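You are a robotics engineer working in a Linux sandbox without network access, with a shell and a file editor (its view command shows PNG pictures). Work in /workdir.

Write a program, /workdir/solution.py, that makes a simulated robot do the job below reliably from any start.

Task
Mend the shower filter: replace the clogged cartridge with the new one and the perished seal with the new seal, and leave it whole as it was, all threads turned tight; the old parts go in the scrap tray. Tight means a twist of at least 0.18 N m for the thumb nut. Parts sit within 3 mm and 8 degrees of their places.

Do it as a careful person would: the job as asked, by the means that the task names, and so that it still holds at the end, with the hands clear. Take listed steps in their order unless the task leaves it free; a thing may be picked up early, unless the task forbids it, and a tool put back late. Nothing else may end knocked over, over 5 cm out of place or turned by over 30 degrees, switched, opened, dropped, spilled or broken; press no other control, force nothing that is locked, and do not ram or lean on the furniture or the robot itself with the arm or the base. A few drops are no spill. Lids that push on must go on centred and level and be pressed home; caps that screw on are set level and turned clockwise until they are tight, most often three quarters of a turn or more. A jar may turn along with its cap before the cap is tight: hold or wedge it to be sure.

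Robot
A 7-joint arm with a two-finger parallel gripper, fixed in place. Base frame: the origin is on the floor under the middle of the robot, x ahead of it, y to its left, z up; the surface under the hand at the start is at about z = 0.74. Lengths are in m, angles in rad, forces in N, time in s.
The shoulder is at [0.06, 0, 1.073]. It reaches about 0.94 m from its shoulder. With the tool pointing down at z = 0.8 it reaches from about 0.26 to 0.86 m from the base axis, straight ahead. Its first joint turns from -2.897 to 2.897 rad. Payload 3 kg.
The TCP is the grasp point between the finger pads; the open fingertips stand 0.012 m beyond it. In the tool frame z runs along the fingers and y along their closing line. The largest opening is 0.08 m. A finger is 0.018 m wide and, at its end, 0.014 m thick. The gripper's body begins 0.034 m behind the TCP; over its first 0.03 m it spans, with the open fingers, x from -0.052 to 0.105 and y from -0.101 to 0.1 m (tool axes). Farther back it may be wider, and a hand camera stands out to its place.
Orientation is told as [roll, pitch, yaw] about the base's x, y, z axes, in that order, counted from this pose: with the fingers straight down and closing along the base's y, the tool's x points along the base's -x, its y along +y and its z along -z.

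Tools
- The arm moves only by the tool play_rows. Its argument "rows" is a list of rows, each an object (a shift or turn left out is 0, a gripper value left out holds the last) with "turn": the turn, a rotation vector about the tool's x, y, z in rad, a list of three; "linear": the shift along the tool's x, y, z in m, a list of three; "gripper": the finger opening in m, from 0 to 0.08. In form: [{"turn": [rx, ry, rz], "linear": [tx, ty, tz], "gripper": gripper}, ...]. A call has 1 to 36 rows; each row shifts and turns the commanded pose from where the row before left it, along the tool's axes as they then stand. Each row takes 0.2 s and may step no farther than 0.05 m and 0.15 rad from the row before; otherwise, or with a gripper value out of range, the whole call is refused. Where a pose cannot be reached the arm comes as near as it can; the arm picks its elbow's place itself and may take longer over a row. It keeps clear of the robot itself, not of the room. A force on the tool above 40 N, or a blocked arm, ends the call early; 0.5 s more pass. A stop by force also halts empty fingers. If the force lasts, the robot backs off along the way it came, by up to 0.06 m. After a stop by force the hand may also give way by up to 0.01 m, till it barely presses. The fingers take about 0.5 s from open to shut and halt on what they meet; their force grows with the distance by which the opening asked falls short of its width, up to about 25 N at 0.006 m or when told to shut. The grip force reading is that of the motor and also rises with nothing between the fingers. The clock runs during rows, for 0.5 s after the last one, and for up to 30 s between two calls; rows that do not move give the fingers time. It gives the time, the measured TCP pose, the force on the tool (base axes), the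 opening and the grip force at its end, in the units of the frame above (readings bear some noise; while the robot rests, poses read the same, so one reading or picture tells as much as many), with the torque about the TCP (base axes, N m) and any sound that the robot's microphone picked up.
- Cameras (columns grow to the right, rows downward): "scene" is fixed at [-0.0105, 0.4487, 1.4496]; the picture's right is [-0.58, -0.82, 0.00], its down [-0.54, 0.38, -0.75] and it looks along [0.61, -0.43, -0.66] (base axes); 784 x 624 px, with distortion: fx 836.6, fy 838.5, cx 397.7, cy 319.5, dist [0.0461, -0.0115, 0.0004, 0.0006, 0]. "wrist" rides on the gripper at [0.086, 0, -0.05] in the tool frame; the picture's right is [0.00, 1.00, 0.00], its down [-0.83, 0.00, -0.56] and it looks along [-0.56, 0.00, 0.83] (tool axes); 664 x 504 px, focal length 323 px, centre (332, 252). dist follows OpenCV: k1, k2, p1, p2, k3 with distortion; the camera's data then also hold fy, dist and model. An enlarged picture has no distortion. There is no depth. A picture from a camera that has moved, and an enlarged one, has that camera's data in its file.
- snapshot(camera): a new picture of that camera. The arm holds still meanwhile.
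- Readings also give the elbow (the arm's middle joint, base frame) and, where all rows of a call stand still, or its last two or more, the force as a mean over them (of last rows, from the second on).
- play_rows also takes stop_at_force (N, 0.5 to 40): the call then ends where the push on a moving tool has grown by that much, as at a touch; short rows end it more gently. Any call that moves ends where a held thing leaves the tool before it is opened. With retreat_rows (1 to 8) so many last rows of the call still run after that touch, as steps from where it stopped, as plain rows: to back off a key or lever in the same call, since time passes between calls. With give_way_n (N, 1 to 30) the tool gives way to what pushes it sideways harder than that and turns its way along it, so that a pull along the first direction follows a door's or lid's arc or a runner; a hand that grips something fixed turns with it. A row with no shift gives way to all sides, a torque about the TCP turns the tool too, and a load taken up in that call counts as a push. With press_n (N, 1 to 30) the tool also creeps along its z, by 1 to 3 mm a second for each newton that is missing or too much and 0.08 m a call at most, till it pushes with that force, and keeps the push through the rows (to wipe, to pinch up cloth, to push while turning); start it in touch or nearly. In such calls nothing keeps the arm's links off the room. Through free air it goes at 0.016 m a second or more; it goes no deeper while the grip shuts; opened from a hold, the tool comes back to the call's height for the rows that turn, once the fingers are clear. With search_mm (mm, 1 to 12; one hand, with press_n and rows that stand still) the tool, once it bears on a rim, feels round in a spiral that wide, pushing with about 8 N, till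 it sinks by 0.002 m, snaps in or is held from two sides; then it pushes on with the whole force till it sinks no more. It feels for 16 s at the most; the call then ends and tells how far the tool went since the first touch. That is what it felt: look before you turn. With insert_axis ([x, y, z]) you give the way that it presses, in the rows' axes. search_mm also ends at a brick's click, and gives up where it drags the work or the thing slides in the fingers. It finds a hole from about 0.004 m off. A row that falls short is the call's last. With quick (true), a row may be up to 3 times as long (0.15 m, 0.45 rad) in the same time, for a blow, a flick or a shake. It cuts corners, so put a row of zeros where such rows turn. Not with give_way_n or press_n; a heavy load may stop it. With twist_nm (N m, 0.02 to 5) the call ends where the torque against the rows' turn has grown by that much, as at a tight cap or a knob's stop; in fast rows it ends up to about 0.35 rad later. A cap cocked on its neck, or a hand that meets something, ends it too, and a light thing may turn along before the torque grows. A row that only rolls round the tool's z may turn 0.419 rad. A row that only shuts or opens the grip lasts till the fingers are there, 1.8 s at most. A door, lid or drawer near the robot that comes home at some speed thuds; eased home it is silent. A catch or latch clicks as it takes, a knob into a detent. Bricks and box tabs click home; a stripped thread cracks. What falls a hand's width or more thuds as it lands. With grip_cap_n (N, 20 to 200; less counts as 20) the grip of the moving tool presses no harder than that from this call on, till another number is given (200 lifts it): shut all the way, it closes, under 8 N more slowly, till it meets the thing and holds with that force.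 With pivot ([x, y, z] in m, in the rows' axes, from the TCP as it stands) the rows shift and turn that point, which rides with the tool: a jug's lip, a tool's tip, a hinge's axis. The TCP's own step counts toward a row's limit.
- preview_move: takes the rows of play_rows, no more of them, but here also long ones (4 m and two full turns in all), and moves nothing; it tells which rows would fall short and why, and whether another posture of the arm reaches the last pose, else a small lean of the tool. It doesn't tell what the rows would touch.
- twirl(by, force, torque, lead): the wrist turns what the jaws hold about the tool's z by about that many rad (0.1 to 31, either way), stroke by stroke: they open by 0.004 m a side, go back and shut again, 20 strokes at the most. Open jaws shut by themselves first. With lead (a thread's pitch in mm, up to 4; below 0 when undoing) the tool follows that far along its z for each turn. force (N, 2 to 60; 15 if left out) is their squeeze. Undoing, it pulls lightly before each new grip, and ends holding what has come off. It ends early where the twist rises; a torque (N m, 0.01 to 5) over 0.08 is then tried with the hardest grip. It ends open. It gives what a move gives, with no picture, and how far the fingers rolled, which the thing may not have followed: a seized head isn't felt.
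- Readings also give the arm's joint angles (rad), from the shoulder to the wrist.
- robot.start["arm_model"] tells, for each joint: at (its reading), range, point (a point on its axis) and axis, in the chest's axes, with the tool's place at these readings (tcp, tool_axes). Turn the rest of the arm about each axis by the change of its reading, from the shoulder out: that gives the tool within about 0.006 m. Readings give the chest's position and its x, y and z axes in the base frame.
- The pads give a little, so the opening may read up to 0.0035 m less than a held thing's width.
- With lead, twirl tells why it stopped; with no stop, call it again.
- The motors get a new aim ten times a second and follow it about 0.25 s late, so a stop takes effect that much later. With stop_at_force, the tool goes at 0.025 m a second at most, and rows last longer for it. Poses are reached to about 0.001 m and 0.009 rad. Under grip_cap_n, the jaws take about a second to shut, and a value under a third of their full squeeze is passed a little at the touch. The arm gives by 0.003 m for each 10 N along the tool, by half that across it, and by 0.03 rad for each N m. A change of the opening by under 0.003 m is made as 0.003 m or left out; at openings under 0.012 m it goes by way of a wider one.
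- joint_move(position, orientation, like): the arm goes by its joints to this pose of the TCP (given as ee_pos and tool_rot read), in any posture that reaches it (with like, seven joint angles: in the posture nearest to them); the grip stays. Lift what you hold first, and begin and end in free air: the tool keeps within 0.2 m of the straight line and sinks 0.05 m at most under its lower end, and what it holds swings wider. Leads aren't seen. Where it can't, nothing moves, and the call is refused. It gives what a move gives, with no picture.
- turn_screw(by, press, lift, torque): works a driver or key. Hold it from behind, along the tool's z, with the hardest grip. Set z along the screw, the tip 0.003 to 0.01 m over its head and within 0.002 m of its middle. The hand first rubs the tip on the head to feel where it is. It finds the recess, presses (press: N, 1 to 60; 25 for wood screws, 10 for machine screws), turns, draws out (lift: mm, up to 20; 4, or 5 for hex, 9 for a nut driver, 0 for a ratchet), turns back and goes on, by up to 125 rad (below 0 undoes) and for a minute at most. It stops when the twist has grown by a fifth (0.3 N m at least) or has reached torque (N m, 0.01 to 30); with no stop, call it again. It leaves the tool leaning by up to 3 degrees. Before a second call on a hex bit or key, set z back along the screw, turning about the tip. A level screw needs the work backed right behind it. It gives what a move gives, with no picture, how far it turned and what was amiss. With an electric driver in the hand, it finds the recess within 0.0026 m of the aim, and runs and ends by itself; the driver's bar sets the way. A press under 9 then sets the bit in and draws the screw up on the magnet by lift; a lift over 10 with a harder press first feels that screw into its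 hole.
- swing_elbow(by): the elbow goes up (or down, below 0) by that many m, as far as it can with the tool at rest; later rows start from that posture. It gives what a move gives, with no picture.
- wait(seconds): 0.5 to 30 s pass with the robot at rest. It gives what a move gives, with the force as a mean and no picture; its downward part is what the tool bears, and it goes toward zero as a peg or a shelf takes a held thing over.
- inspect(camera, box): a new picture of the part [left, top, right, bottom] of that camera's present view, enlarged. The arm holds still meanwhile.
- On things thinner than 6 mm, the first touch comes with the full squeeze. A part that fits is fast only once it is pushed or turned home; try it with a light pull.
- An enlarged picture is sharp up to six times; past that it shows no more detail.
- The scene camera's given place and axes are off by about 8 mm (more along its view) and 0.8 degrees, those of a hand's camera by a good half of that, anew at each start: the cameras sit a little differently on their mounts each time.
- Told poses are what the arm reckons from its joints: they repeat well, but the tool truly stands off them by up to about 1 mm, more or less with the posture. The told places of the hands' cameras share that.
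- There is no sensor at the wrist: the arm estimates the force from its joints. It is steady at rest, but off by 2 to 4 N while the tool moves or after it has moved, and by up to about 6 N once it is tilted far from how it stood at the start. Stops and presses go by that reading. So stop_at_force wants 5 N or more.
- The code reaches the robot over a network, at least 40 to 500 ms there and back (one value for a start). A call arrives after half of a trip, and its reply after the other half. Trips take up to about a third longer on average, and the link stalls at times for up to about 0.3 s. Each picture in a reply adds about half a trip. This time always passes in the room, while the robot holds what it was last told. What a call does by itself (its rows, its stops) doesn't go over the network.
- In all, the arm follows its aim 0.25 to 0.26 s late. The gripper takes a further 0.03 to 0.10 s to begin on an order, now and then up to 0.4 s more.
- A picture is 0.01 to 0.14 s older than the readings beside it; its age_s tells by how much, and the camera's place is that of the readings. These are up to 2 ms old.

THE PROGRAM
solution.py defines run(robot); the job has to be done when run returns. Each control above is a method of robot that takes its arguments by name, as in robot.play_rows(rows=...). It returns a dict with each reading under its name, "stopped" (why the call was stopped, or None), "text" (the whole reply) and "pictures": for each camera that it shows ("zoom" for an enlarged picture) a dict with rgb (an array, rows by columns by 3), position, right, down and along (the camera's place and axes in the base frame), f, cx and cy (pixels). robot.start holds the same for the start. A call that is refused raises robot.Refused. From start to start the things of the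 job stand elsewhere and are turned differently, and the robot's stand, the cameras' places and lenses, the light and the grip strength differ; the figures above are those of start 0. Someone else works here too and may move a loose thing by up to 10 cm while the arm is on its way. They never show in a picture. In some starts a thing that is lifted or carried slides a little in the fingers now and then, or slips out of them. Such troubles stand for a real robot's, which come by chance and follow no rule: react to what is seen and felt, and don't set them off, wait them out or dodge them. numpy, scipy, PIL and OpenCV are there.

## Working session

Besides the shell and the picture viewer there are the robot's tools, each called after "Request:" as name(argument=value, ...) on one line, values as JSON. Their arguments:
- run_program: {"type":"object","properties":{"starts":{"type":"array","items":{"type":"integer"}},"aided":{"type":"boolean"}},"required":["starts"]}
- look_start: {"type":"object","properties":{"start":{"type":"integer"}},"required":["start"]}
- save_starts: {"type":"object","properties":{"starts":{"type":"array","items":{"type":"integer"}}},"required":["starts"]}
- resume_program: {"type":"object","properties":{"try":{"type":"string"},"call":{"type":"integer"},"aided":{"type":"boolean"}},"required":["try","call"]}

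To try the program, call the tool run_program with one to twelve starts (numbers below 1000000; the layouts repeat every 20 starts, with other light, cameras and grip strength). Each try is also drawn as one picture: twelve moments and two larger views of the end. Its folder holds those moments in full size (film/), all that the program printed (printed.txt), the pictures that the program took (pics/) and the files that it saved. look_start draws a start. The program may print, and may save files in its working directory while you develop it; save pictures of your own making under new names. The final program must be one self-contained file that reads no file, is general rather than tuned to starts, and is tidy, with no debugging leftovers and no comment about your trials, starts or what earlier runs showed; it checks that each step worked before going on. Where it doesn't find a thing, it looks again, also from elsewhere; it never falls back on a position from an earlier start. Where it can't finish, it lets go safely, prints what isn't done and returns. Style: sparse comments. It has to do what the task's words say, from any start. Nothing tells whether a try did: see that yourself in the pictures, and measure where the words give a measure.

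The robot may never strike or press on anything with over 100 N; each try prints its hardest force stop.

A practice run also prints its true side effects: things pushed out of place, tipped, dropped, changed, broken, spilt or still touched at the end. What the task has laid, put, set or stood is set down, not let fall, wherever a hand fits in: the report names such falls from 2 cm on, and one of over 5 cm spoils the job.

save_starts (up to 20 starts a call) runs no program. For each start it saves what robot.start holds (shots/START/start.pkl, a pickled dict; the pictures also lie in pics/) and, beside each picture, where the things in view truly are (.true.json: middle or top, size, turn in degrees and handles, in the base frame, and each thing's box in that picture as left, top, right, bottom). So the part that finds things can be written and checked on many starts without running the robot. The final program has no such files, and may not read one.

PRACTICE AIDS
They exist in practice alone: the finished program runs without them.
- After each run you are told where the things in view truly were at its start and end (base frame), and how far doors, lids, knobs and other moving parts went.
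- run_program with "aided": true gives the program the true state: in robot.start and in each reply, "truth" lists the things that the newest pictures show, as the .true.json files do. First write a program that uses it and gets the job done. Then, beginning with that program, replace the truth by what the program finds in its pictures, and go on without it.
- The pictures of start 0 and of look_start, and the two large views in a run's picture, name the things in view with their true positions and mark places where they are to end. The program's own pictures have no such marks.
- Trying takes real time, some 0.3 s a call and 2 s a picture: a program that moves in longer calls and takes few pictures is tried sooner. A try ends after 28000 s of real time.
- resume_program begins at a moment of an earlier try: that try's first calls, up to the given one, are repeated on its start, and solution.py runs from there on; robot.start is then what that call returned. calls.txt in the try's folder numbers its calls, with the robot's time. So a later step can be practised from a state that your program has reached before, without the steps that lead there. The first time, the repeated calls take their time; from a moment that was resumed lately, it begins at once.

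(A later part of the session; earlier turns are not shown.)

```bash
cd /workdir; ls; wc -l src/*; cat mk.sh; cat src/c_job.py
```

```text
dev
mk.sh
pics
runs
shots
solution.py
src
start0
  478 src/a_vision.py
  314 src/b_arm.py
  652 src/c_job.py
  157 src/z_dev.py
 1601 total
#!/bin/sh
# mk.sh | mk.sh final | mk.sh RUN_DIR CALL [LAST_STEP]
cd /workdir; cat src/a_vision.py src/b_arm.py src/c_job.py > solution.py
[ "$1" = final ] || cat src/z_dev.py >> solution.py
[ -n "$2" ] && echo "_RESUME = ($2, '$(base64 -w0 runs/$1/ck_$2.bin)', ${3:-99})" >> solution.py
python3 -m pyflakes solution.py 2>/dev/null; python3 -c "import ast;ast.parse(open('solution.py').read())"


@dataclass(eq=False)
class Part:
    name: str
    shape: Shape
    seat: float  # its underside above the table, when it is in the filter
    hold: float  # the TCP above its underside
    soft: bool = False
    pose: Pose = None

    @property
    def gape(self):
        return min(2 * self.shape.radius + 0.014, 0.08)


LOOKOUTS = (((0.42, 0.10), 0.0), ((0.45, 0.22), 0.6), ((0.47, -0.10), -0.5))
YAWS = np.arange(-1.6, 3.1, 0.2)
LEANS = np.radians(np.arange(-25, 51, 5))
HOVER = 0.045
STROKE_FROM, STROKE = -1.4, 4.2
LEAD = PITCH * STROKE / (2 * np.pi)
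THREAD = 7 * MM
SURE = 0.45


class Job:
    def __init__(self, robot):
        self.robot, self.arm, self.bench = robot, Arm(robot), Bench()
        self.eyes = Eyes(robot, self.arm)
        self.nut = Part('thumb nut', NUT, 0.140, 0.0135)
        self.cover = Part('cover', COVER, 0.045, 0.080)
        self.old_seal = Part('perished seal', seal(GREY), 0.131, 0.0135)
        self.new_seal = Part('new seal', seal(RED), 0.131, 0.0135, soft=True)
        self.old_cartridge = Part('clogged cartridge', cartridge(BROWN), 0.089, 0.0355)
        self.new_cartridge = Part('new cartridge', cartridge(WHITE), 0.089, 0.0355)
        self.stack = [self.old_cartridge, self.cover, self.old_seal, self.nut]
        self.parts = self.stack + [self.new_cartridge, self.new_seal]
        self.held = self.in_hand = None

    # What stands where

    def on_rod(self, part, rise=0.0):
        return Pose(at(self.bench.plate.xy, self.bench.level + part.seat + part.shape.height / 2 + rise), UP)

    def resting(self, part, xy, axis=UP):
        return Pose(at(xy, self.bench.ground(xy) + part.shape.half_height(axis)), axis)

    def set_plate(self, plate):
        self.bench.plate = plate
        for part in self.stack:
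            part.pose = Pose(at(plate.xy, (part.pose or self.on_rod(part)).centre[2]), UP)

    def others(self, part):
        return [p for p in self.parts if p.pose is not None and p is not part and p is not self.held]

    def room(self, without=None):
        return Room(self.bench, [(p.shape, p.pose) for p in self.others(without)])

    def held_pose(self):
        arm = self.arm
        return Pose(arm.position + arm.rot @ self.in_hand.centre, arm.rot @ self.in_hand.axis)

    def slant(self):
        """The angle between the held part and the fingers."""
        return self.held.shape.tilt(-self.in_hand.axis)

    def moving_points(self, opening):
        held = [shape_points(self.held.shape, self.in_hand)] if self.held else []
        return np.vstack([hand_points(opening)] + held)

    # Looking

    def look(self):
        view = self.eyes.look()
        if self.held:
            view.hide(shape_points(self.held.shape, self.held_pose()))
        return view

    def look_at(self, part, centre, margin=0.02):
        """A close view of a part, with the parts in front of it masked out."""
        view = self.eyes.look(centre, part.shape.size + margin)
        for other in self.others(part) if part not in self.stack + [self.held] else []:
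            if np.linalg.norm(other.pose.centre - view.origin) < np.linalg.norm(centre - view.origin):
                view.hide(shape_points(other.shape, other.pose))
        return view

    def survey(self):
        """Finds everything, and calibrates the hand's camera on the filter."""
        arm, bench = self.arm, self.bench
        arm.move(at(arm.aim, bench.level + 0.36), speed=0.15, opening=0.08)
        for shift in ((0, 0), (0.05, 0.08), (-0.03, -0.12), (0.1, 0)):
            views = []
            for xy, yaw in LOOKOUTS:
                arm.move(at(np.add(xy, shift), bench.level + 0.36), tool(yaw), speed=0.2, opening=0.08)
                views.append(self.look())
            plate = find_filter(views, bench.level)
            if plate is not None and self.measure_filter(plate, views) and self.find_trays(views):
                break
        else:
            raise Trouble('the filter and the trays were not found')
        bench.survey(views)
        for part in (self.new_cartridge, self.new_seal):
            part.pose = next(iter(self.candidates(part, views[2])), None)

    def measure_filter(self, plate, views):
        arm, bench, close = self.arm, self.bench, []
        for yaw, height in ((2.9, 0.26), (1.4, 0.195), (0.0, 0.26), (STROKE_FROM, 0.195)):
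            arm.move(at(plate.xy, bench.level + height), tool(azimuth(plate.xy) + yaw), speed=0.2)
            close.append(self.look())
        views += close
        _, plate, level = calibrate(views, plate, bench.level, 0.004)
        whole = Pose(at(plate.xy, level + WHOLE_MIDDLE), UP)
        if min(fit_shape(WHOLE, whole, [view], np.zeros(6), reach=0.002).score for view in close) < 0.4:
            return False
        touch = self.old_seal.seat + TIP
        arm.move(at(plate.xy, level + 0.195), opening=self.nut.gape)
        if arm.feel(at(plate.xy, level + touch + 0.005)) or not arm.feel(at(plate.xy, level + touch - 0.006), speed=0.006):
            arm.move(at(plate.xy, level + 0.26))
            return False
        level = arm.position[2] - touch
        arm.move(at(plate.xy, level + 0.195))
        self.eyes.mount, plate, bench.level = calibrate(views, plate, level, 0.0002)
        self.set_plate(plate)
        return True

    def find_trays(self, views):
        bench = self.bench
        bench.tray, green = find_rectangle(views, TRAY_SIZE, bench.level + 0.008, [GREEN], bench.plate.xy, 0.45)
        bench.scrap, metal = find_rectangle(views, SCRAP_SIZE, bench.level + SCRAP_RIM, [METAL], bench.plate.xy, 0.45)
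        return min(green, metal) > 0.35

    def check_plate(self):
        """Measures anew where the filter stands; tells how far it has moved."""
        bench, old = self.bench, self.bench.plate
        for attempt in range(3):
            view = self.look()
            plate, share = fit_plate(old, bench.level, view)
            if share < 0.55:
                rough = find_rectangle([view], PLATE_SIZE, bench.level + PLATE_TOP, [DARK], old.xy, 0.12)[0]
                plate, share = max((plate, share), fit_plate(rough, bench.level, view, 0.012), key=lambda f: f[1])
            if share > SURE:
                self.set_plate(plate)
                return apart(plate.xy, old.xy)
            self.travel(at(old.xy, bench.level + 0.28), tool(azimuth(old.xy) + 1.3 * attempt))
        raise Trouble('the filter is not to be seen')

    def check_scrap(self):
        bench, old = self.bench, self.bench.scrap
        scrap, score = find_rectangle([self.look()], SCRAP_SIZE, bench.level + SCRAP_RIM, [METAL], old.xy, 0.12)
        if score < 0.3:
            scrap, score = find_rectangle([self.eyes.scene()], SCRAP_SIZE, bench.level + SCRAP_RIM, [METAL], old.xy, 0.12)
        if score > 0.3:
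            bench.scrap = scrap
        return apart(bench.scrap.xy, old.xy)

    def axes_at_rest(self, part):
        ends = 1 if part.shape.reversible else 2
        return [UP, -UP][:ends] + [heading(a) for a in np.arange(0, ends * np.pi, np.pi / 8)]

    def candidates(self, part, view):
        """Where a loose part may lie by one view, the likeliest place first."""
        shape, bench, found = part.shape, self.bench, []
        for other in self.others(part):
            view.hide(shape_points(other.shape, other.pose))
        for spot in blobs(view, shape.colour, bench.level + shape.height / 2):
            guesses = [slide_shape(shape, self.resting(part, spot, axis), view, 0.02 + shape.size)
                       for axis in self.axes_at_rest(part)] if bench.near_top(spot, 0.03 + shape.height) else []
            for other in self.others(part):
                guesses = [g for g in guesses if apart(g.centre, other.pose.centre) > other.shape.radius]
            found += sorted((g for g in guesses if g.score > 0.1), key=lambda g: -g.score - 0.15 * g.axis[2])[:1]
        return sorted(found, key=lambda g: -g.score)

    def refine(self, part, guess, views):
        """Fits a part that rests as guessed."""
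        rough = slide_shape(part.shape, guess, views[-1], 0.015)
        lying = abs(guess.axis[2]) < 0.9
        slack = np.array([0.005, 0.005, 0.0003, 0, 0, 0.2 * lying])
        pose = max((fit_shape(part.shape, start, views, slack) for start in (guess, rough)), key=lambda p: p.score)
        return pose if rough.score > 0.15 else Pose(guess.centre, guess.axis)

    def examine(self, part, spot):
        """Looks at a place from two sides; the part's pose there, or None."""
        shape, views = part.shape, []
        for position, rot in self.viewpoints(spot, 2):
            self.travel(position, rot, 0.08)
            views.append(self.look_at(part, spot, 0.045))
        guesses = [slide_shape(shape, self.resting(part, spot, axis), view, 0.04)
                   for axis in self.axes_at_rest(part) for view in views]
        guesses = sorted(guesses, key=lambda g: -g.score)[:6]
        fits = [self.refine(part, self.resting(part, g.centre, g.axis), views) for g in guesses]
        best = max(fits, key=lambda p: p.score)
        for guess in guesses[:3] if best.score < 0.75 else []:
            free = fit_shape(shape, guess, views, np.array([0.01] * 3 + [0.3] * 3), reach=0.008)
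            if free.score > best.score + 0.15 and guess.score > 0.15:
                best = free
        if best.score < SURE:
            return None
        if part is self.nut:
            facing = max(views, key=lambda v: abs(unit(v.origin - best.centre) @ best.axis))
            towards = best.axis * np.sign((facing.origin - best.centre) @ best.axis)
            best.axis = -towards if hole_contrast(shape, best, facing) > 0.3 else towards
        return best

    def seated(self, part):
        """Looks whether a part is on the rod; how far above its seat, or None."""
        seat = self.on_rod(part)
        self.travel(at(seat.centre, self.bench.level + ROD_TOP + HOVER), tool(azimuth(seat.centre)), 0.08)
        self.check_plate()
        view = self.eyes.look(seat.centre, part.shape.size + 0.02)
        slack = np.array([0.001, 0.001, 0.005, 0.02, 0.02, 0])
        pose = max((fit_shape(part.shape, self.on_rod(part, rise), [view], slack) for rise in (0, THREAD)),
                   key=lambda p: p.score)
        return pose.centre[2] - seat.centre[2] if pose.score > SURE else None

    def search(self, part, near):
        """Finds a part that is not where it was."""
        self.stack = [p for p in self.stack if p is not part]
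        part.pose, tried = None, []
        rise = self.seated(part) if apart(near, self.bench.plate.xy) < 0.03 else None
        if rise is not None:
            part.pose = self.on_rod(part, rise)
            self.stack.append(part)
            return
        lookouts = self.viewpoints(at(near, self.bench.level), 2, height=0.22)
        lookouts += [(at(xy, self.bench.level + 0.36), tool(yaw + twist)) for twist in (0, 2.6) for xy, yaw in LOOKOUTS]
        for position, rot in lookouts:
            self.travel(position, rot, 0.08)
            for guess in self.candidates(part, self.look())[:3]:
                if sum(apart(guess.centre, spot) < 0.02 for spot in tried) < 2:
                    tried.append(guess.centre)
                    part.pose = self.examine(part, guess.centre)
                    if part.pose is not None:
                        return
        raise Trouble(f'the {part.name} was not found')

    def check_grasp(self):
        """Measures how the held part sits in the fingers."""
        arm, part, known = self.arm, self.held, self.held_pose()
        view = self.look_at(part, known.centre, 0.012)
        best = fit_shape(part.shape, known, [view], np.array([1e-5, 0.0005, 0.003, 0.01, 0.02, 0]), arm.rot)
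        slack = np.array([0.003, 0.0005, 0.004, 0.02, 0.1, 0])
        if best.score < 0.7:
            for slide, swing in product((0, 0.006, 0.012), (-0.4, -0.2, 0, 0.2, 0.4)):
                spin = turn(swing * arm.rot[:, 1])
                start = Pose(arm.position + spin @ (known.centre - arm.position) + slide * arm.rot[:, 2], spin @ known.axis)
                fit = fit_shape(part.shape, start, [view], slack, arm.rot)
                best = fit if fit.score > best.score + 0.1 else best
        if best.score > 0.35:
            self.in_hand = Pose((best.centre - arm.position) @ arm.rot, best.axis @ arm.rot, best.score)

    # Planning and moving

    def sightline(self, room, centre, position, rot):
        """Whether the hand's camera sees a place from a pose."""
        eye = position + rot @ self.eyes.place
        line = centre + np.outer(np.linspace(0.15, 1, 20), eye - centre)
        return room.margin(line, np.zeros(3), np.eye(3)) >= 0

    def viewpoints(self, spot, count, height=0.09):
        """Poses that see a place from different sides."""
        room, points, options, chosen = self.room(), hand_points(0.08), [], []
        for yaw, back in product(YAWS, (0.0, 0.05, 0.1, 0.2)):
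            rot = tool(azimuth(spot) + yaw)
            xy = spot[:2] - back * unit(spot[:2]) * np.sign(np.hypot(*spot[:2]) - 0.5)
            position = at(xy, max(spot[2] + height + back / 2, room.lowest(points, xy, rot) + 0.02))
            ray = unit(((spot - position) @ rot - self.eyes.place) @ self.eyes.axes)
            if reachable(position, rot) and ray[2] > 0.88:
                hidden = not self.sightline(room, spot + 0.005 * UP, position, rot)
                options.append((yaw, position, rot, 0.1 * abs(yaw) + 3 * back + 2 * position[2] + hidden))
        for _ in range(count if options else 0):
            chosen.append(min(options, key=lambda o: o[3] + sum(max(0, 1.5 - abs(o[0] - c[0])) for c in chosen)))
        return [option[1:3] for option in chosen]

    def travel(self, position, rot, opening=None):
        """Goes to a pose over whatever stands on the way; keeps a held part low."""
        arm, room = self.arm, self.room()
        opening = None if self.held else opening
        points = self.moving_points(max(arm.opening, opening or 0))
        start, end = (np.hstack([p, *yaw_and_lean(r, p)]) for p, r in ((arm.aim, arm.aim_rot), (position, rot)))
        count = int(max(apart(start, end) / 0.01, np.abs(end - start)[3:].max() / 0.08)) + 2
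        path = np.linspace(start, end, count)
        floor = np.array([room.lowest(points, p, tool(p[3], p[4:])) for p in path]) + 0.015
        if self.held:
            floor = np.maximum(floor, self.bench.level + 0.03 + np.max(points[:, 2]))
< truncated lines 306-334 >
...inue
            axis = (end if shape.reversible else pose.axis) @ rot
            needed = np.arctan2(axis[0], -axis[2])
            cost = 0.004 * abs(lean) + 0.002 * abs(yaw_and_lean(rot, position)[0] - azimuth(position))
            cost += 0.03 * abs(needed - np.clip(needed, LEANS[0], LEANS[-1])) * upright + (part.gape - opening)
            cost += 0.01 * (not self.sightline(room, pose.centre + shape.height / 2 * UP, hover, rot))
            margin = room.margin(hand_points(opening), position, rot) if part not in self.stack else 0.02
            options.append((margin - cost - 0.1 * (margin < 0), position, rot, opening))
        if not options:
            raise Trouble(f'the {part.name} is out of reach')
        return max(options, key=lambda option: option[0])[1:]

    def levelled(self, yaw):
        """The tool's turn that brings the held part as nearly upright as the hand can lean."""
        axis = self.in_hand.axis
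        axis = -axis if self.held.shape.reversible and axis[2] > 0 else axis
        lean = np.arctan2(axis[0], -axis[2])
        return tool(yaw, (0, np.clip(lean, LEANS[0], LEANS[-1]) if abs(lean) > 0.03 else 0.0))

    def plan_release(self, spots, upright):
        """The pose that sets the held part on the best of some (xy, cost) spots."""
        room, points, options = self.room(), self.moving_points(self.held.gape), []
        for (xy, cost), yaw in product(spots, YAWS[::2]):
            rot = self.levelled(azimuth(xy) + yaw) if upright else tool(azimuth(xy) + yaw)
            position = self.resting(self.held, xy, rot @ self.in_hand.axis).centre - rot @ self.in_hand.centre
            if reachable(position, rot) and reachable(position + 2 * HOVER * UP, rot):
                margin = room.margin(points, position + 2 * MM * UP, rot)
                options.append((margin - cost - 0.002 * abs(yaw) - 0.1 * (margin < 0), position, rot))
        if not options:
            raise Trouble(f'there is no place for the {self.held.name}')
        return max(options, key=lambda option: option[0])[1:]

    # Handling

    def close_on(self, part):
        arm = self.arm
        width = 2 * part.shape.radius
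        asked = width - 4 * MM if part.soft else 0
        for _ in range(6 if part.soft else 1):
            arm.grip(asked)
            squeeze, fits = arm.squeeze, -5 * MM < arm.opening - width < 2.5 * MM
            # A rubber ring is held lightly, so that its hole stays round.
            if fits and 4 < squeeze < (8 if part.soft else np.inf):
                return True
            arm.grip(part.gape)
            asked += 0.1 * MM * np.clip(squeeze - 6, -3, 5)
        return False

    def take_hold(self, part):
        arm = self.arm
        centre = (part.pose.centre - arm.position) @ arm.rot
        self.held, self.in_hand, arm.loaded = part, Pose(centre * [1, 0, 1], part.pose.axis @ arm.rot), True

    def let_go(self):
        part, part.pose = self.held, self.held_pose()
        self.arm.grip(part.gape)
        self.held = None

    def lift_off_rod(self, part):
        self.take_hold(part)
        self.stack.remove(part)
        clear = self.arm.aim + (ROD_TOP - part.seat + 0.012) * UP
        if self.arm.feel(clear, force=8, speed=0.025):
            raise Trouble(f'the {part.name} is stuck')

    def try_to_pick(self, part, upright):
        arm = self.arm
        if part.pose is None:
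            self.search(part, self.bench.tray.xy)
        position, rot, opening = self.plan_grasp(part, upright)
        self.travel(position + HOVER * UP, rot, opening)
        for height in (HOVER, 0):
            expected = part.pose
            if part in self.stack:
                if height and self.check_plate() > 4 * MM:
                    return False
            else:
                found = self.refine(part, expected, [self.look_at(part, expected.centre)])
                if found.score < (SURE if height else 0.3):
                    self.search(part, expected.centre)
                    return False
                part.pose = found
                if apart(found.centre, expected.centre) > (6 * MM if height else 3 * MM):
                    return False
            if height:
                position = position + at(part.pose.centre - expected.centre, 0)
                arm.move(position + HOVER * UP, rot)
                if arm.feel(position, rot, speed=0.025):
                    arm.move(arm.aim + 1.5 * MM * UP, speed=0.02)
                    if arm.position[2] > position[2] + 4.5 * MM:
                        return False
        if not self.close_on(part):
            return False
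        if part in self.stack:
            self.lift_off_rod(part)
        else:
            self.take_hold(part)
            arm.move(arm.aim + 0.02 * UP, speed=0.03)
        return True

    def pick(self, part, upright):
        """Takes a part. If it has to be upright and is not, it is stood up on the table first."""
        for _ in range(10):
            if not self.try_to_pick(part, upright):
                continue
            self.check_grasp()
            if not upright or self.slant() < 0.15:
                return
            self.park(part)
        raise Trouble(f'the {part.name} could not be picked up')

    def set_down(self, position, rot):
        arm = self.arm
        arm.move(position + 0.008 * UP, rot, speed=0.025, touch=8)
        if not arm.feel(position - 0.008 * UP, rot, force=5, speed=0.008):
            arm.feel(position - 0.02 * UP, rot, force=5, speed=0.008)
        self.let_go()

    def park(self, part):
        """Sets the held part on a free piece of the table."""
        spots = self.bench.free_spots(self.room(), self.arm.aim)
        position, rot = self.plan_release(spots, upright=True)
        self.travel(position + 0.025 * UP, rot)
        self.check_grasp()
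        self.set_down(*self.plan_release([(self.held_pose().centre[:2], 0)], upright=True))
        stands, spot = part.shape.tilt(part.pose.axis) < 0.5, part.pose.centre
        part.pose = self.resting(part, spot)
        self.arm.move(self.arm.aim + HOVER * UP)
        found = self.refine(part, part.pose, [self.look_at(part, part.pose.centre)])
        if stands and found.score > SURE:
            part.pose = found
        else:
            self.search(part, spot)
        return True

    def discard(self, part):
        """Sets the held part in the scrap tray."""
        bench = self.bench
        for _ in range(4):
            local = [(x, y) for x in np.arange(-0.04, 0.041, 0.01) for y in (-0.02, -0.01, 0, 0.01, 0.02)]
            spots = [(bench.scrap.world(p), 0.15 * np.hypot(abs(p[0]) - 0.035, p[1])) for p in local]
            spots = [(xy, cost + 0.01 * apart(xy, bench.plate.xy)) for xy, cost in spots]
            position, rot = self.plan_release(spots, upright=part.shape.half_height(self.held_pose().axis) < 0.03)
            self.travel(position + 0.055 * UP, rot)
            if self.check_scrap() < 0.012:
                break
        self.check_grasp()
        position[2] = self.arm.position[2] + (self.resting(part, position, self.held_pose().axis).centre
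                                              - self.held_pose().centre)[2]
        self.set_down(position, rot)
        low = part.pose.centre[2] - part.shape.half_height(part.pose.axis) < bench.level + 0.012
        return low and self.in_scrap(part)

    def in_scrap(self, part):
        return part not in self.stack and self.bench.scrap.inset(part.pose.centre) > part.shape.radius / 2

    def lower_onto_rod(self, part, yaw, depth):
        """Lowers the held part over the rod; tells whether it came to less than `depth` above its seat."""
        arm, bench = self.arm, self.bench
        above = ROD_TOP - part.seat + 0.008

        def place(rise, shift=0.0):
            rot = self.levelled(azimuth(bench.plate.xy) + yaw)
            position = self.on_rod(part, rise).centre - rot @ self.in_hand.centre + shift
            return at(position, max(position[2], bench.level + ROD_TOP - PALM + 1 * MM)), rot

        def home():
            return self.held_pose().centre[2] < self.on_rod(part, depth).centre[2]

        self.travel(*place(above + 0.008))
        shifts = [0.0, 0.0] + [r * MM * heading(a) for r in (1.5, 3) for a in np.arange(0, 6, np.pi / 3)]
        for shift in shifts:
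            while self.check_plate() > 4 * MM:
                self.travel(*place(above + 0.008))
            self.check_grasp()
            if self.slant() > 0.15:
                break
            arm.move(*place(above, shift), speed=0.03)
            if not arm.feel(*place(max(above - 0.016, 0), shift), force=5, speed=0.008):
                if not arm.feel(*place(min(0.005, above - 0.016), shift), speed=0.025):
                    arm.feel(*place(-0.003, shift), force=5, speed=0.008)
            if part is self.nut or not home():
                arm.spin(-1.5, rate=0.1, press_n=9 if part.soft else 5)
            if home():
                return True
            arm.move(at(arm.aim, place(above + 0.008)[0][2]), speed=0.025)
            arm.move(*place(above + 0.008))
        self.park(part)
        return False

    def mount(self, part):
        """Puts the held part in its place in the filter."""
        if not self.lower_onto_rod(part, 0.3, 4 * MM):
            return False
        self.let_go()
        self.search(part, self.bench.plate.xy)
        return self.mounted(part)

    def mounted(self, part):
        return part in self.stack and part.pose.centre[2] < self.on_rod(part, 2.5 * MM).centre[2]

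    def bring(self, part, deliver, arrived, upright=True):
        """Takes a part and delivers it, finding it again if it slips."""
        for _ in range(8):
            try:
                if self.held is not part:
                    self.pick(part, upright)
                if deliver(part):
                    return
            except Dropped:
                self.recover(part)
                if arrived(part):
                    return
        raise Trouble(f'the {part.name} could not be put in its place')

    def recover(self, part):
        spot, self.held = self.held_pose().centre, None
        self.arm.grip(0.08)
        self.robot.wait(seconds=2)
        self.search(part, spot)

    # The thumb nut

    def around_nut(self, yaw, rise):
        """Brings the open fingers round the nut on the rod."""
        arm, nut = self.arm, self.nut
        for _ in range(6):
            rot = tool(azimuth(self.bench.plate.xy) + yaw)
            place = self.on_rod(nut, rise + nut.hold - NUT.height / 2).centre
            if np.linalg.norm(arm.position - place) < 6 * MM:
                arm.spin(azimuth(place) + yaw - arm.yaw)
            else:
                self.travel(place + 0.04 * UP, rot, nut.gape)
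            if self.check_plate() < 4 * MM and not arm.feel(at(self.bench.plate.xy, place[2]), rot, force=8):
                if self.close_on(nut):
                    return
            arm.move(arm.aim + 0.04 * UP)
        raise Trouble('the thumb nut could not be gripped')

    def unscrew(self):
        arm, nut = self.arm, self.nut
        for stroke in range(24):
            self.around_nut(STROKE_FROM, min(stroke * LEAD, THREAD))
            arm.spin(STROKE, LEAD, rate=0.3)
            rise = min((stroke + 1) * LEAD, THREAD)
            nut.pose = self.on_rod(nut, rise)
            if rise == THREAD:
                self.take_hold(nut)
                if not arm.move(arm.aim + 0.014 * UP, speed=0.01, touch=5):
                    self.stack.remove(nut)
                    return
                self.held = None
            arm.grip(nut.gape)
        raise Trouble('the thumb nut does not come off')

    def take_off_nut(self):
        try:
            self.unscrew()
        except Dropped:
            self.recover(self.nut)
        if self.held or self.nut in self.stack:
            self.bring(self.nut, self.park, self.parked, upright=False)

    def parked(self, part):
        return part not in self.stack and apart(part.pose.centre, self.bench.plate.xy) > 0.04

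    def start_thread(self, nut):
        if not self.lower_onto_rod(nut, STROKE_FROM + STROKE, THREAD + 2 * MM):
            return False
        self.let_go()
        self.stack.append(nut)
        return True

    def mean_twist(self):
        readings = []
        for _ in range(4):
            self.arm.read(self.robot.wait(seconds=0.5))
            readings.append(self.arm.twist())
        return np.mean(readings)

    def tighten(self):
        arm, nut, rise = self.arm, self.nut, THREAD
        for _ in range(24):
            self.around_nut(STROKE_FROM + STROKE, rise)
            before = arm.yaw
            stopped = arm.spin(-STROKE, -LEAD, rate=0.12, twist_nm=0.35)
            rise = max(rise - LEAD * (before - arm.yaw) / STROKE, 0)
            twist = self.mean_twist() if stopped else 0
            arm.grip(nut.gape)
            if stopped and twist - self.mean_twist() > 0.24 and rise < 2 * MM:
                nut.pose = self.on_rod(nut)
                return
        raise Trouble('the thumb nut does not get tight')

    def put_on_nut(self):
        self.bring(self.nut, self.start_thread, self.stack.__contains__)
        self.tighten()

    # The job

    def steps(self):
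        return [
            ('finding the parts', self.survey),
            ('taking off the thumb nut', self.take_off_nut),
            ('scrapping the perished seal', lambda: self.bring(self.old_seal, self.discard, self.in_scrap, False)),
            ('taking off the cover', lambda: self.bring(self.cover, self.park, self.parked, False)),
            ('scrapping the clogged cartridge', lambda: self.bring(self.old_cartridge, self.discard, self.in_scrap, False)),
            ('fitting the new cartridge', lambda: self.bring(self.new_cartridge, self.mount, self.mounted)),
            ('putting back the cover', lambda: self.bring(self.cover, self.mount, self.mounted)),
            ('fitting the new seal', lambda: self.bring(self.new_seal, self.mount, self.mounted)),
            ('screwing the thumb nut tight', self.put_on_nut),
        ]

    def withdraw(self):
        """Sets down what the hand still holds and lifts it clear."""
        arm = self.arm
        try:
            if self.held:
                self.park(self.held)
        except (Trouble, Dropped, self.robot.Refused):
            arm.loaded = False
            arm.feel(at(arm.aim, self.bench.level + TIP))
        arm.grip(min(arm.opening + 0.014, 0.08))
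        arm.move(at(arm.aim, max(arm.aim[2], self.bench.level + 0.25)))


def run(robot):
    job = Job(robot)
    steps = job.steps()
    try:
        while steps:
            steps[0][1]()
            steps.pop(0)
    except (Trouble, robot.Refused) as trouble:
        print(f'Stopped: {trouble}. Not done: {", ".join(name for name, _ in steps)}.')
    try:
        job.withdraw()
    except (Trouble, robot.Refused) as trouble:
        print(f'The hand is not clear: {trouble}.')
```

```bash
cd /workdir; cat src/b_arm.py
```

```text
class Trouble(Exception):
    """A step cannot be done."""


class Dropped(Exception):
    """The part has left the fingers."""


def azimuth(point):
    return float(np.arctan2(point[1], point[0]))


def tool(yaw, lean=(0.0, 0.0)):
    return turn(yaw * UP) @ TOOL_DOWN @ turn([lean[0], lean[1], 0.0])


def yaw_and_lean(rot, position):
    """Inverse of `tool`, with the yaw on the branch that the last joint reaches."""
    z = rot[:, 2]
    swing = turn(unit(np.cross(-UP, z)) * angle_between(-UP, z))
    level = swing.T @ rot
    middle = azimuth(position) + 0.78
    yaw = middle + (np.arctan2(-level[1, 0], -level[0, 0]) - middle + np.pi) % (2 * np.pi) - np.pi
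    return yaw, Rotation.from_matrix(level.T @ rot).as_rotvec()[:2]


def stretch(position, rot):
    """The share of its length that the arm needs for a pose."""
    wrist = position - 0.207 * rot[:, 2] - [0.06, 0.0, 1.073]
    wrist -= 0.088 * unit(wrist - (wrist @ rot[:, 2]) * rot[:, 2])
    return float(np.linalg.norm(wrist)) / 0.719


def reachable(position, rot):
    return (stretch(position, rot) < 0.993 and np.hypot(*position[:2]) > 0.3
            and -1.75 < yaw_and_lean(rot, position)[0] - azimuth(position) < 3.3)


def box(x, y, z, spacing=0.008):
    axes = [np.linspace(a, b, int((b - a) / spacing) + 2 if b > a else 1) for a, b in (x, y, z)]
    return np.stack(np.meshgrid(*axes), -1).reshape(-1, 3)


def finger(opening, side):
    inner = opening / 2
    points = np.vstack([box((-0.009, 0.009), (inner, inner + thick), (z, z), 0.005)
                        for z, thick in ((TIP, 0.014), (-0.005, 0.015), (-0.02, 0.022), (-PALM, 0.028))])
    return points * [1, side, 1]


HAND_BODY = np.vstack([box((-0.052, 0.045), (-0.101, 0.101), (-PALM, -PALM)),
                       box((0.045, 0.108), (-0.03, 0.03), (-PALM, -PALM)),
                       box((-0.052, -0.052), (-0.101, 0.101), (-0.11, -PALM), 0.02),
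                       box((0.12, 0.12), (-0.03, 0.03), (-0.09, -0.05), 0.015),
                       box((-0.065, 0.065), (-0.065, 0.065), (-0.3, -0.12), 0.03)])


def hand_points(opening):
    return np.vstack([finger(opening, 1), finger(opening, -1), HAND_BODY])


class Arm:
    """Moves by absolute poses. Rows are relative to the commanded pose, of which `aim` keeps track."""

    def __init__(self, robot):
        self.robot = robot
        self.loaded = False
        self.read(robot.start)
        self.resync()

    def read(self, reply):
        self.reply = reply
        self.position = np.array(reply['ee_pos'], float)
        self.rot = Rotation.from_euler('xyz', reply['tool_rot']).as_matrix() @ TOOL_DOWN
        self.opening, self.squeeze = reply['opening'], reply['grip_force']

    def resync(self):
        self.aim, self.aim_rot, self.checks = self.position.copy(), self.rot.copy(), 0

    @property
    def yaw(self):
        return yaw_and_lean(self.aim_rot, self.aim)[0]

    def play(self, rows, **options):
        """Plays rows; tells whether a touch or a twist ended them."""
        self.read(self.robot.play_rows(rows=rows, **options))
        stopped = self.reply['stopped']
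        if stopped or 'press_n' in options:
            self.resync()
        if self.loaded and (self.opening < 0.005 or self.squeeze < 1 or 'left the tool' in (stopped or '')):
            self.loaded = False
            raise Dropped()
        return bool(stopped)

    def rows_through(self, path, speed, eased):
        """Rows along a path of (x, y, z, yaw, lean x, lean y), from the present aim on."""
        yaw, lean = yaw_and_lean(self.aim_rot, self.aim)
        path = np.vstack([np.r_[self.aim, yaw, lean], path])
        steps = np.diff(path, axis=0)
        rate = min(0.135, 0.05 + 0.7 * speed)
        length = np.maximum(np.linalg.norm(steps[:, :3], axis=1) / (0.2 * speed),
                            (np.abs(steps[:, 3]) + np.linalg.norm(steps[:, 4:], axis=1)) / rate)
        length = np.r_[0, np.cumsum(length + 1e-9)]
        ramp = min(3, int(length[-1] / 2) + 1) if eased else 0
        count = int(np.ceil(length[-1])) + ramp
        pace = np.minimum(np.minimum(np.arange(count), np.arange(count)[::-1]) + 1, ramp + 1)
        marks = np.r_[0, np.cumsum(pace)] * length[-1] / pace.sum()
        poses = np.column_stack([np.interp(marks, length, column) for column in path.T])
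        rots = [tool(p[3], p[4:]) for p in poses]
        rows = [{'linear': (a.T @ d).tolist(), 'turn': Rotation.from_matrix(a.T @ b).as_rotvec().tolist()}
                for a, b, d in zip(rots, rots[1:], np.diff(poses[:, :3], axis=0))]
        return rows, poses[-1, :3], rots[-1]

    def follow(self, path, speed, touch=None, opening=None):
        """Follows a path; tells whether something stopped it."""
        rows, end, end_rot = self.rows_through(path, speed, eased=not touch)
        if opening is not None:
            rows[0]['gripper'] = float(opening)
        moves = np.linalg.norm(end - self.aim) > 3 * MM
        for first in range(0, len(rows), 36):
            if self.play(rows[first:first + 36], **({'stop_at_force': touch} if touch else {})):
                return True
            if 'out of reach' in self.reply['text']:
                self.resync()
                raise Trouble('a pose is out of reach')
        self.aim, self.aim_rot = end, end_rot
        if moves:
            self.checks += 1
            gain = 1 if np.linalg.norm(self.position - end) > 2 * MM else 1 / min(self.checks + 0.3, 3)
            self.aim = end + gain * (self.position - end)
            self.aim_rot = end_rot @ turn(gain * Rotation.from_matrix(end_rot.T @ self.rot).as_rotvec())
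        return False

    def move(self, position, rot=None, speed=0.08, touch=None, opening=None):
        yaw, lean = yaw_and_lean(self.aim_rot if rot is None else rot, position)
        return self.follow([np.r_[position, yaw, lean]], speed, touch, opening)

    def feel(self, position, rot=None, force=6.0, speed=0.02):
        """Goes slowly to a place; tells whether it met something. A touch counts once it repeats."""
        way = unit(position - self.aim)
        last = None
        for _ in range(8):
            if not self.move(position, rot, speed, touch=force):
                return False
            if last is not None and np.linalg.norm(self.position - last) < 1.2 * MM:
                break
            last = self.position
            self.move(self.aim - 1.5 * MM * way, speed=0.02)
        return True

    def grip(self, opening):
        self.loaded = False
        self.play([{'gripper': float(opening)}, {}])
        self.resync()

    def spin(self, angle, rise=0.0, rate=0.4, **options):
        """Turns about the tool's axis, anticlockwise from above, while rising."""
        count = int(abs(angle) / rate) + 1
        stopped = self.play([{'turn': [0, 0, -angle / count], 'linear': [0, 0, -rise / count]}] * count, **options)
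        self.resync()
        return stopped

    def twist(self):
        """The torque that resists a clockwise turn."""
        return self.reply['ft_torque'][2]


class Eyes:
    """Takes pictures, with the fingers masked out."""

    def __init__(self, robot, arm):
        self.robot, self.arm, self.mount = robot, arm, np.zeros(6)
        view = View(robot.start['pictures']['wrist'])
        self.place, self.axes = (view.origin - arm.position) @ arm.rot, arm.rot.T @ view.axes
        self.focal, self.size = view.focal[0], np.array(view.rgb.shape[1::-1])

    def look(self, centre=None, radius=0.0):
        """The hand camera's view, enlarged around a place if one is given."""
        arm = self.arm
        if centre is None:
            picture = self.robot.snapshot(camera='wrist')['pictures']['wrist']
        else:
            ray = ((centre - arm.position) @ arm.rot - self.place) @ self.axes
            scale = self.focal / max(ray[2], 0.03)
            half = self.size / 2 * np.clip(2 * radius * scale / self.size[1], 0.2, 0.95)
            middle = np.clip(ray[:2] * scale + self.size / 2, half, self.size - half)
            corners = np.rint(np.r_[middle - half, middle + half]).astype(int).tolist()
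            picture = self.robot.inspect(camera='wrist', box=corners)['pictures']['zoom']
        view = View(picture, self.mount)
        for side in (-1, 1):
            view.hide((finger(arm.opening, side) * [1.15, 1, 1.1]) @ arm.rot.T + arm.position)
        return view

    def scene(self):
        view = View(self.robot.snapshot(camera='scene')['pictures']['scene'])
        view.hide(hand_points(self.arm.opening) @ self.arm.rot.T + self.arm.position)
        return view


class Bench:
    """A map of the table: free wood, and the heights of what stands on it."""

    CELL, CORNER, CELLS = 0.0025, np.array([0.05, -0.75]), (480, 680)

    def __init__(self):
        self.xy = np.stack(np.meshgrid(*(np.arange(n) for n in self.CELLS), indexing='ij'), -1) * self.CELL + self.CORNER
        self.level = 0.74
        self.plate = self.tray = self.scrap = None
        self.top = np.ones(self.CELLS, bool)
        self.clutter = np.zeros(self.CELLS, np.float32)

    def read(self, image, points):
        cell = np.clip(np.rint((np.asarray(points)[..., :2] - self.CORNER) / self.CELL).astype(int), 0,
                       np.array(self.CELLS) - 1)
        return image[cell[..., 0], cell[..., 1]]

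    def distance(self, region):
        """For each cell of a region, how far its border is."""
        return cv2.distanceTransform(region.astype(np.uint8), cv2.DIST_L2, 5) * self.CELL

    def survey(self, views):
        points = np.dstack([self.xy, np.full(self.CELLS, self.level)])
        wood, bright = np.zeros(self.CELLS, bool), np.zeros(self.CELLS, bool)
        for view in views:
            uv = view.project(points)
            wood |= sample(view.mask(WOOD) * view.clear, uv) > 0.9
            bright |= sample(view.hsv[2] * view.clear, uv) > 0.6 * view.light
        for rectangle in (self.plate, self.tray, self.scrap):
            wood |= rectangle.inset(self.xy) > -0.025
        wood = cv2.morphologyEx(wood.astype(np.uint8), cv2.MORPH_CLOSE, disc(2))
        _, labels = cv2.connectedComponents(cv2.morphologyEx(wood, cv2.MORPH_OPEN, disc(6)))
        self.top = labels == self.read(labels, self.plate.xy)
        unknown = cv2.morphologyEx((bright & ~self.top).astype(np.uint8), cv2.MORPH_OPEN, disc(5)) > 0
        self.clutter = (unknown * np.minimum(0.03 + 2.5 * self.distance(~self.top), 0.27)).astype(np.float32)

    def near_top(self, xy, reach):
        return any(self.read(self.top, xy[:2] + reach * share * heading(a)[:2])
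                   for share in (0, 0.5, 1) for a in np.arange(0, 6, np.pi / 4))

    def free_spots(self, room, near):
        """Pairs of a bare place on the table and how awkward it is."""
        bare = self.distance(self.top & (room.grown[0] < self.level + MM))[::6, ::6].ravel()
        xy = self.xy[::6, ::6].reshape(-1, 2)
        radius = np.linalg.norm(xy, axis=1)
        cost = (0.05 * np.linalg.norm(xy - near[:2], axis=1) + 0.2 * np.maximum(0.1 - bare, 0)
                + 0.3 * np.maximum(np.abs(radius - 0.56) - 0.14, 0))
        return [(xy[i], cost[i]) for i in np.argsort(cost + (bare < 0.04))[:25]]

    def ground(self, xy):
        if self.plate.inset(xy) > 0:
            return self.level + PLATE_TOP
        trays = [r for r in (self.tray, self.scrap) if r is not None]
        return self.level + (TRAY_FLOOR if any(r.inset(xy) > 0 for r in trays) else 0.0)

    def heights(self, things):
        """Heights above the floor of the fixtures and of the given (shape, pose) pairs."""
        image = self.clutter.copy()

        def add(region, height):
            image[region] = np.maximum(image[region], height)

        for tray, rim in ((self.tray, TRAY_RIM), (self.scrap, SCRAP_RIM)):
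            if tray is not None:
                inset = tray.inset(self.xy)
                add(inset > 0, TRAY_FLOOR)
                add((inset > -0.003) & (inset < 0.007), rim)
        local = self.plate.local(self.xy)
        radius = np.linalg.norm(local, axis=-1)
        add(self.plate.inset(self.xy) > 0, PLATE_TOP)
        add((radius < 0.034) | (np.abs(local) < [0.062, 0.014]).all(-1), PORT_TOP)
        add(radius < 0.024, BLOCK_TOP)
        add(radius < 0.008, ROD_TOP)
        for shape, pose in things:
            outline = (shape_points(shape, pose)[:, :2] - self.CORNER) / self.CELL
            hull = cv2.convexHull(np.rint(outline[:, ::-1]).astype(np.int32))
            region = cv2.fillConvexPoly(np.zeros(self.CELLS, np.uint8), hull, 1) > 0
            add(region, pose.centre[2] + shape.half_height(-pose.axis) - self.level)
        return image + np.float32(self.level)


def shape_points(shape, pose):
    a = np.linspace(0, 2 * np.pi, 20, endpoint=False)
    ring = shape.radius * np.column_stack([np.cos(a), np.sin(a), 0 * a])
    points = np.vstack([ring + z * shape.height * UP for z in (-0.5, 0, 0.5)]
                       + [0.5 * ring + z * shape.height * UP for z in (-0.5, 0.5)])
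    return points @ frame(pose.axis).T + pose.centre


class Room:
    """Tells how much room the hand has among the things on the table."""

    MARGINS = (0, 1, 2, 3, 5, 8)

    def __init__(self, bench, things):
        self.bench = bench
        heights = bench.heights(things)
        self.grown = [cv2.dilate(heights, disc(m)) for m in self.MARGINS]

    def margin(self, points, position, rot):
        """The sideways gap around these tool points, up to 0.02 m; negative if they meet something."""
        points = points @ rot.T + position
        gap = -0.01
        for cells, heights in zip(self.MARGINS, self.grown):
            if np.any(points[:, 2] < self.bench.read(heights, points) + 0.3 * MM):
                break
            gap = cells * self.bench.CELL
        return gap

    def lowest(self, points, xy, rot):
        """The tool's height at which these points just clear what is under and near them."""
        points = points @ rot.T + at(xy, 0)
        return float(np.max(self.bench.read(self.grown[-1], points) - points[:, 2]))
```

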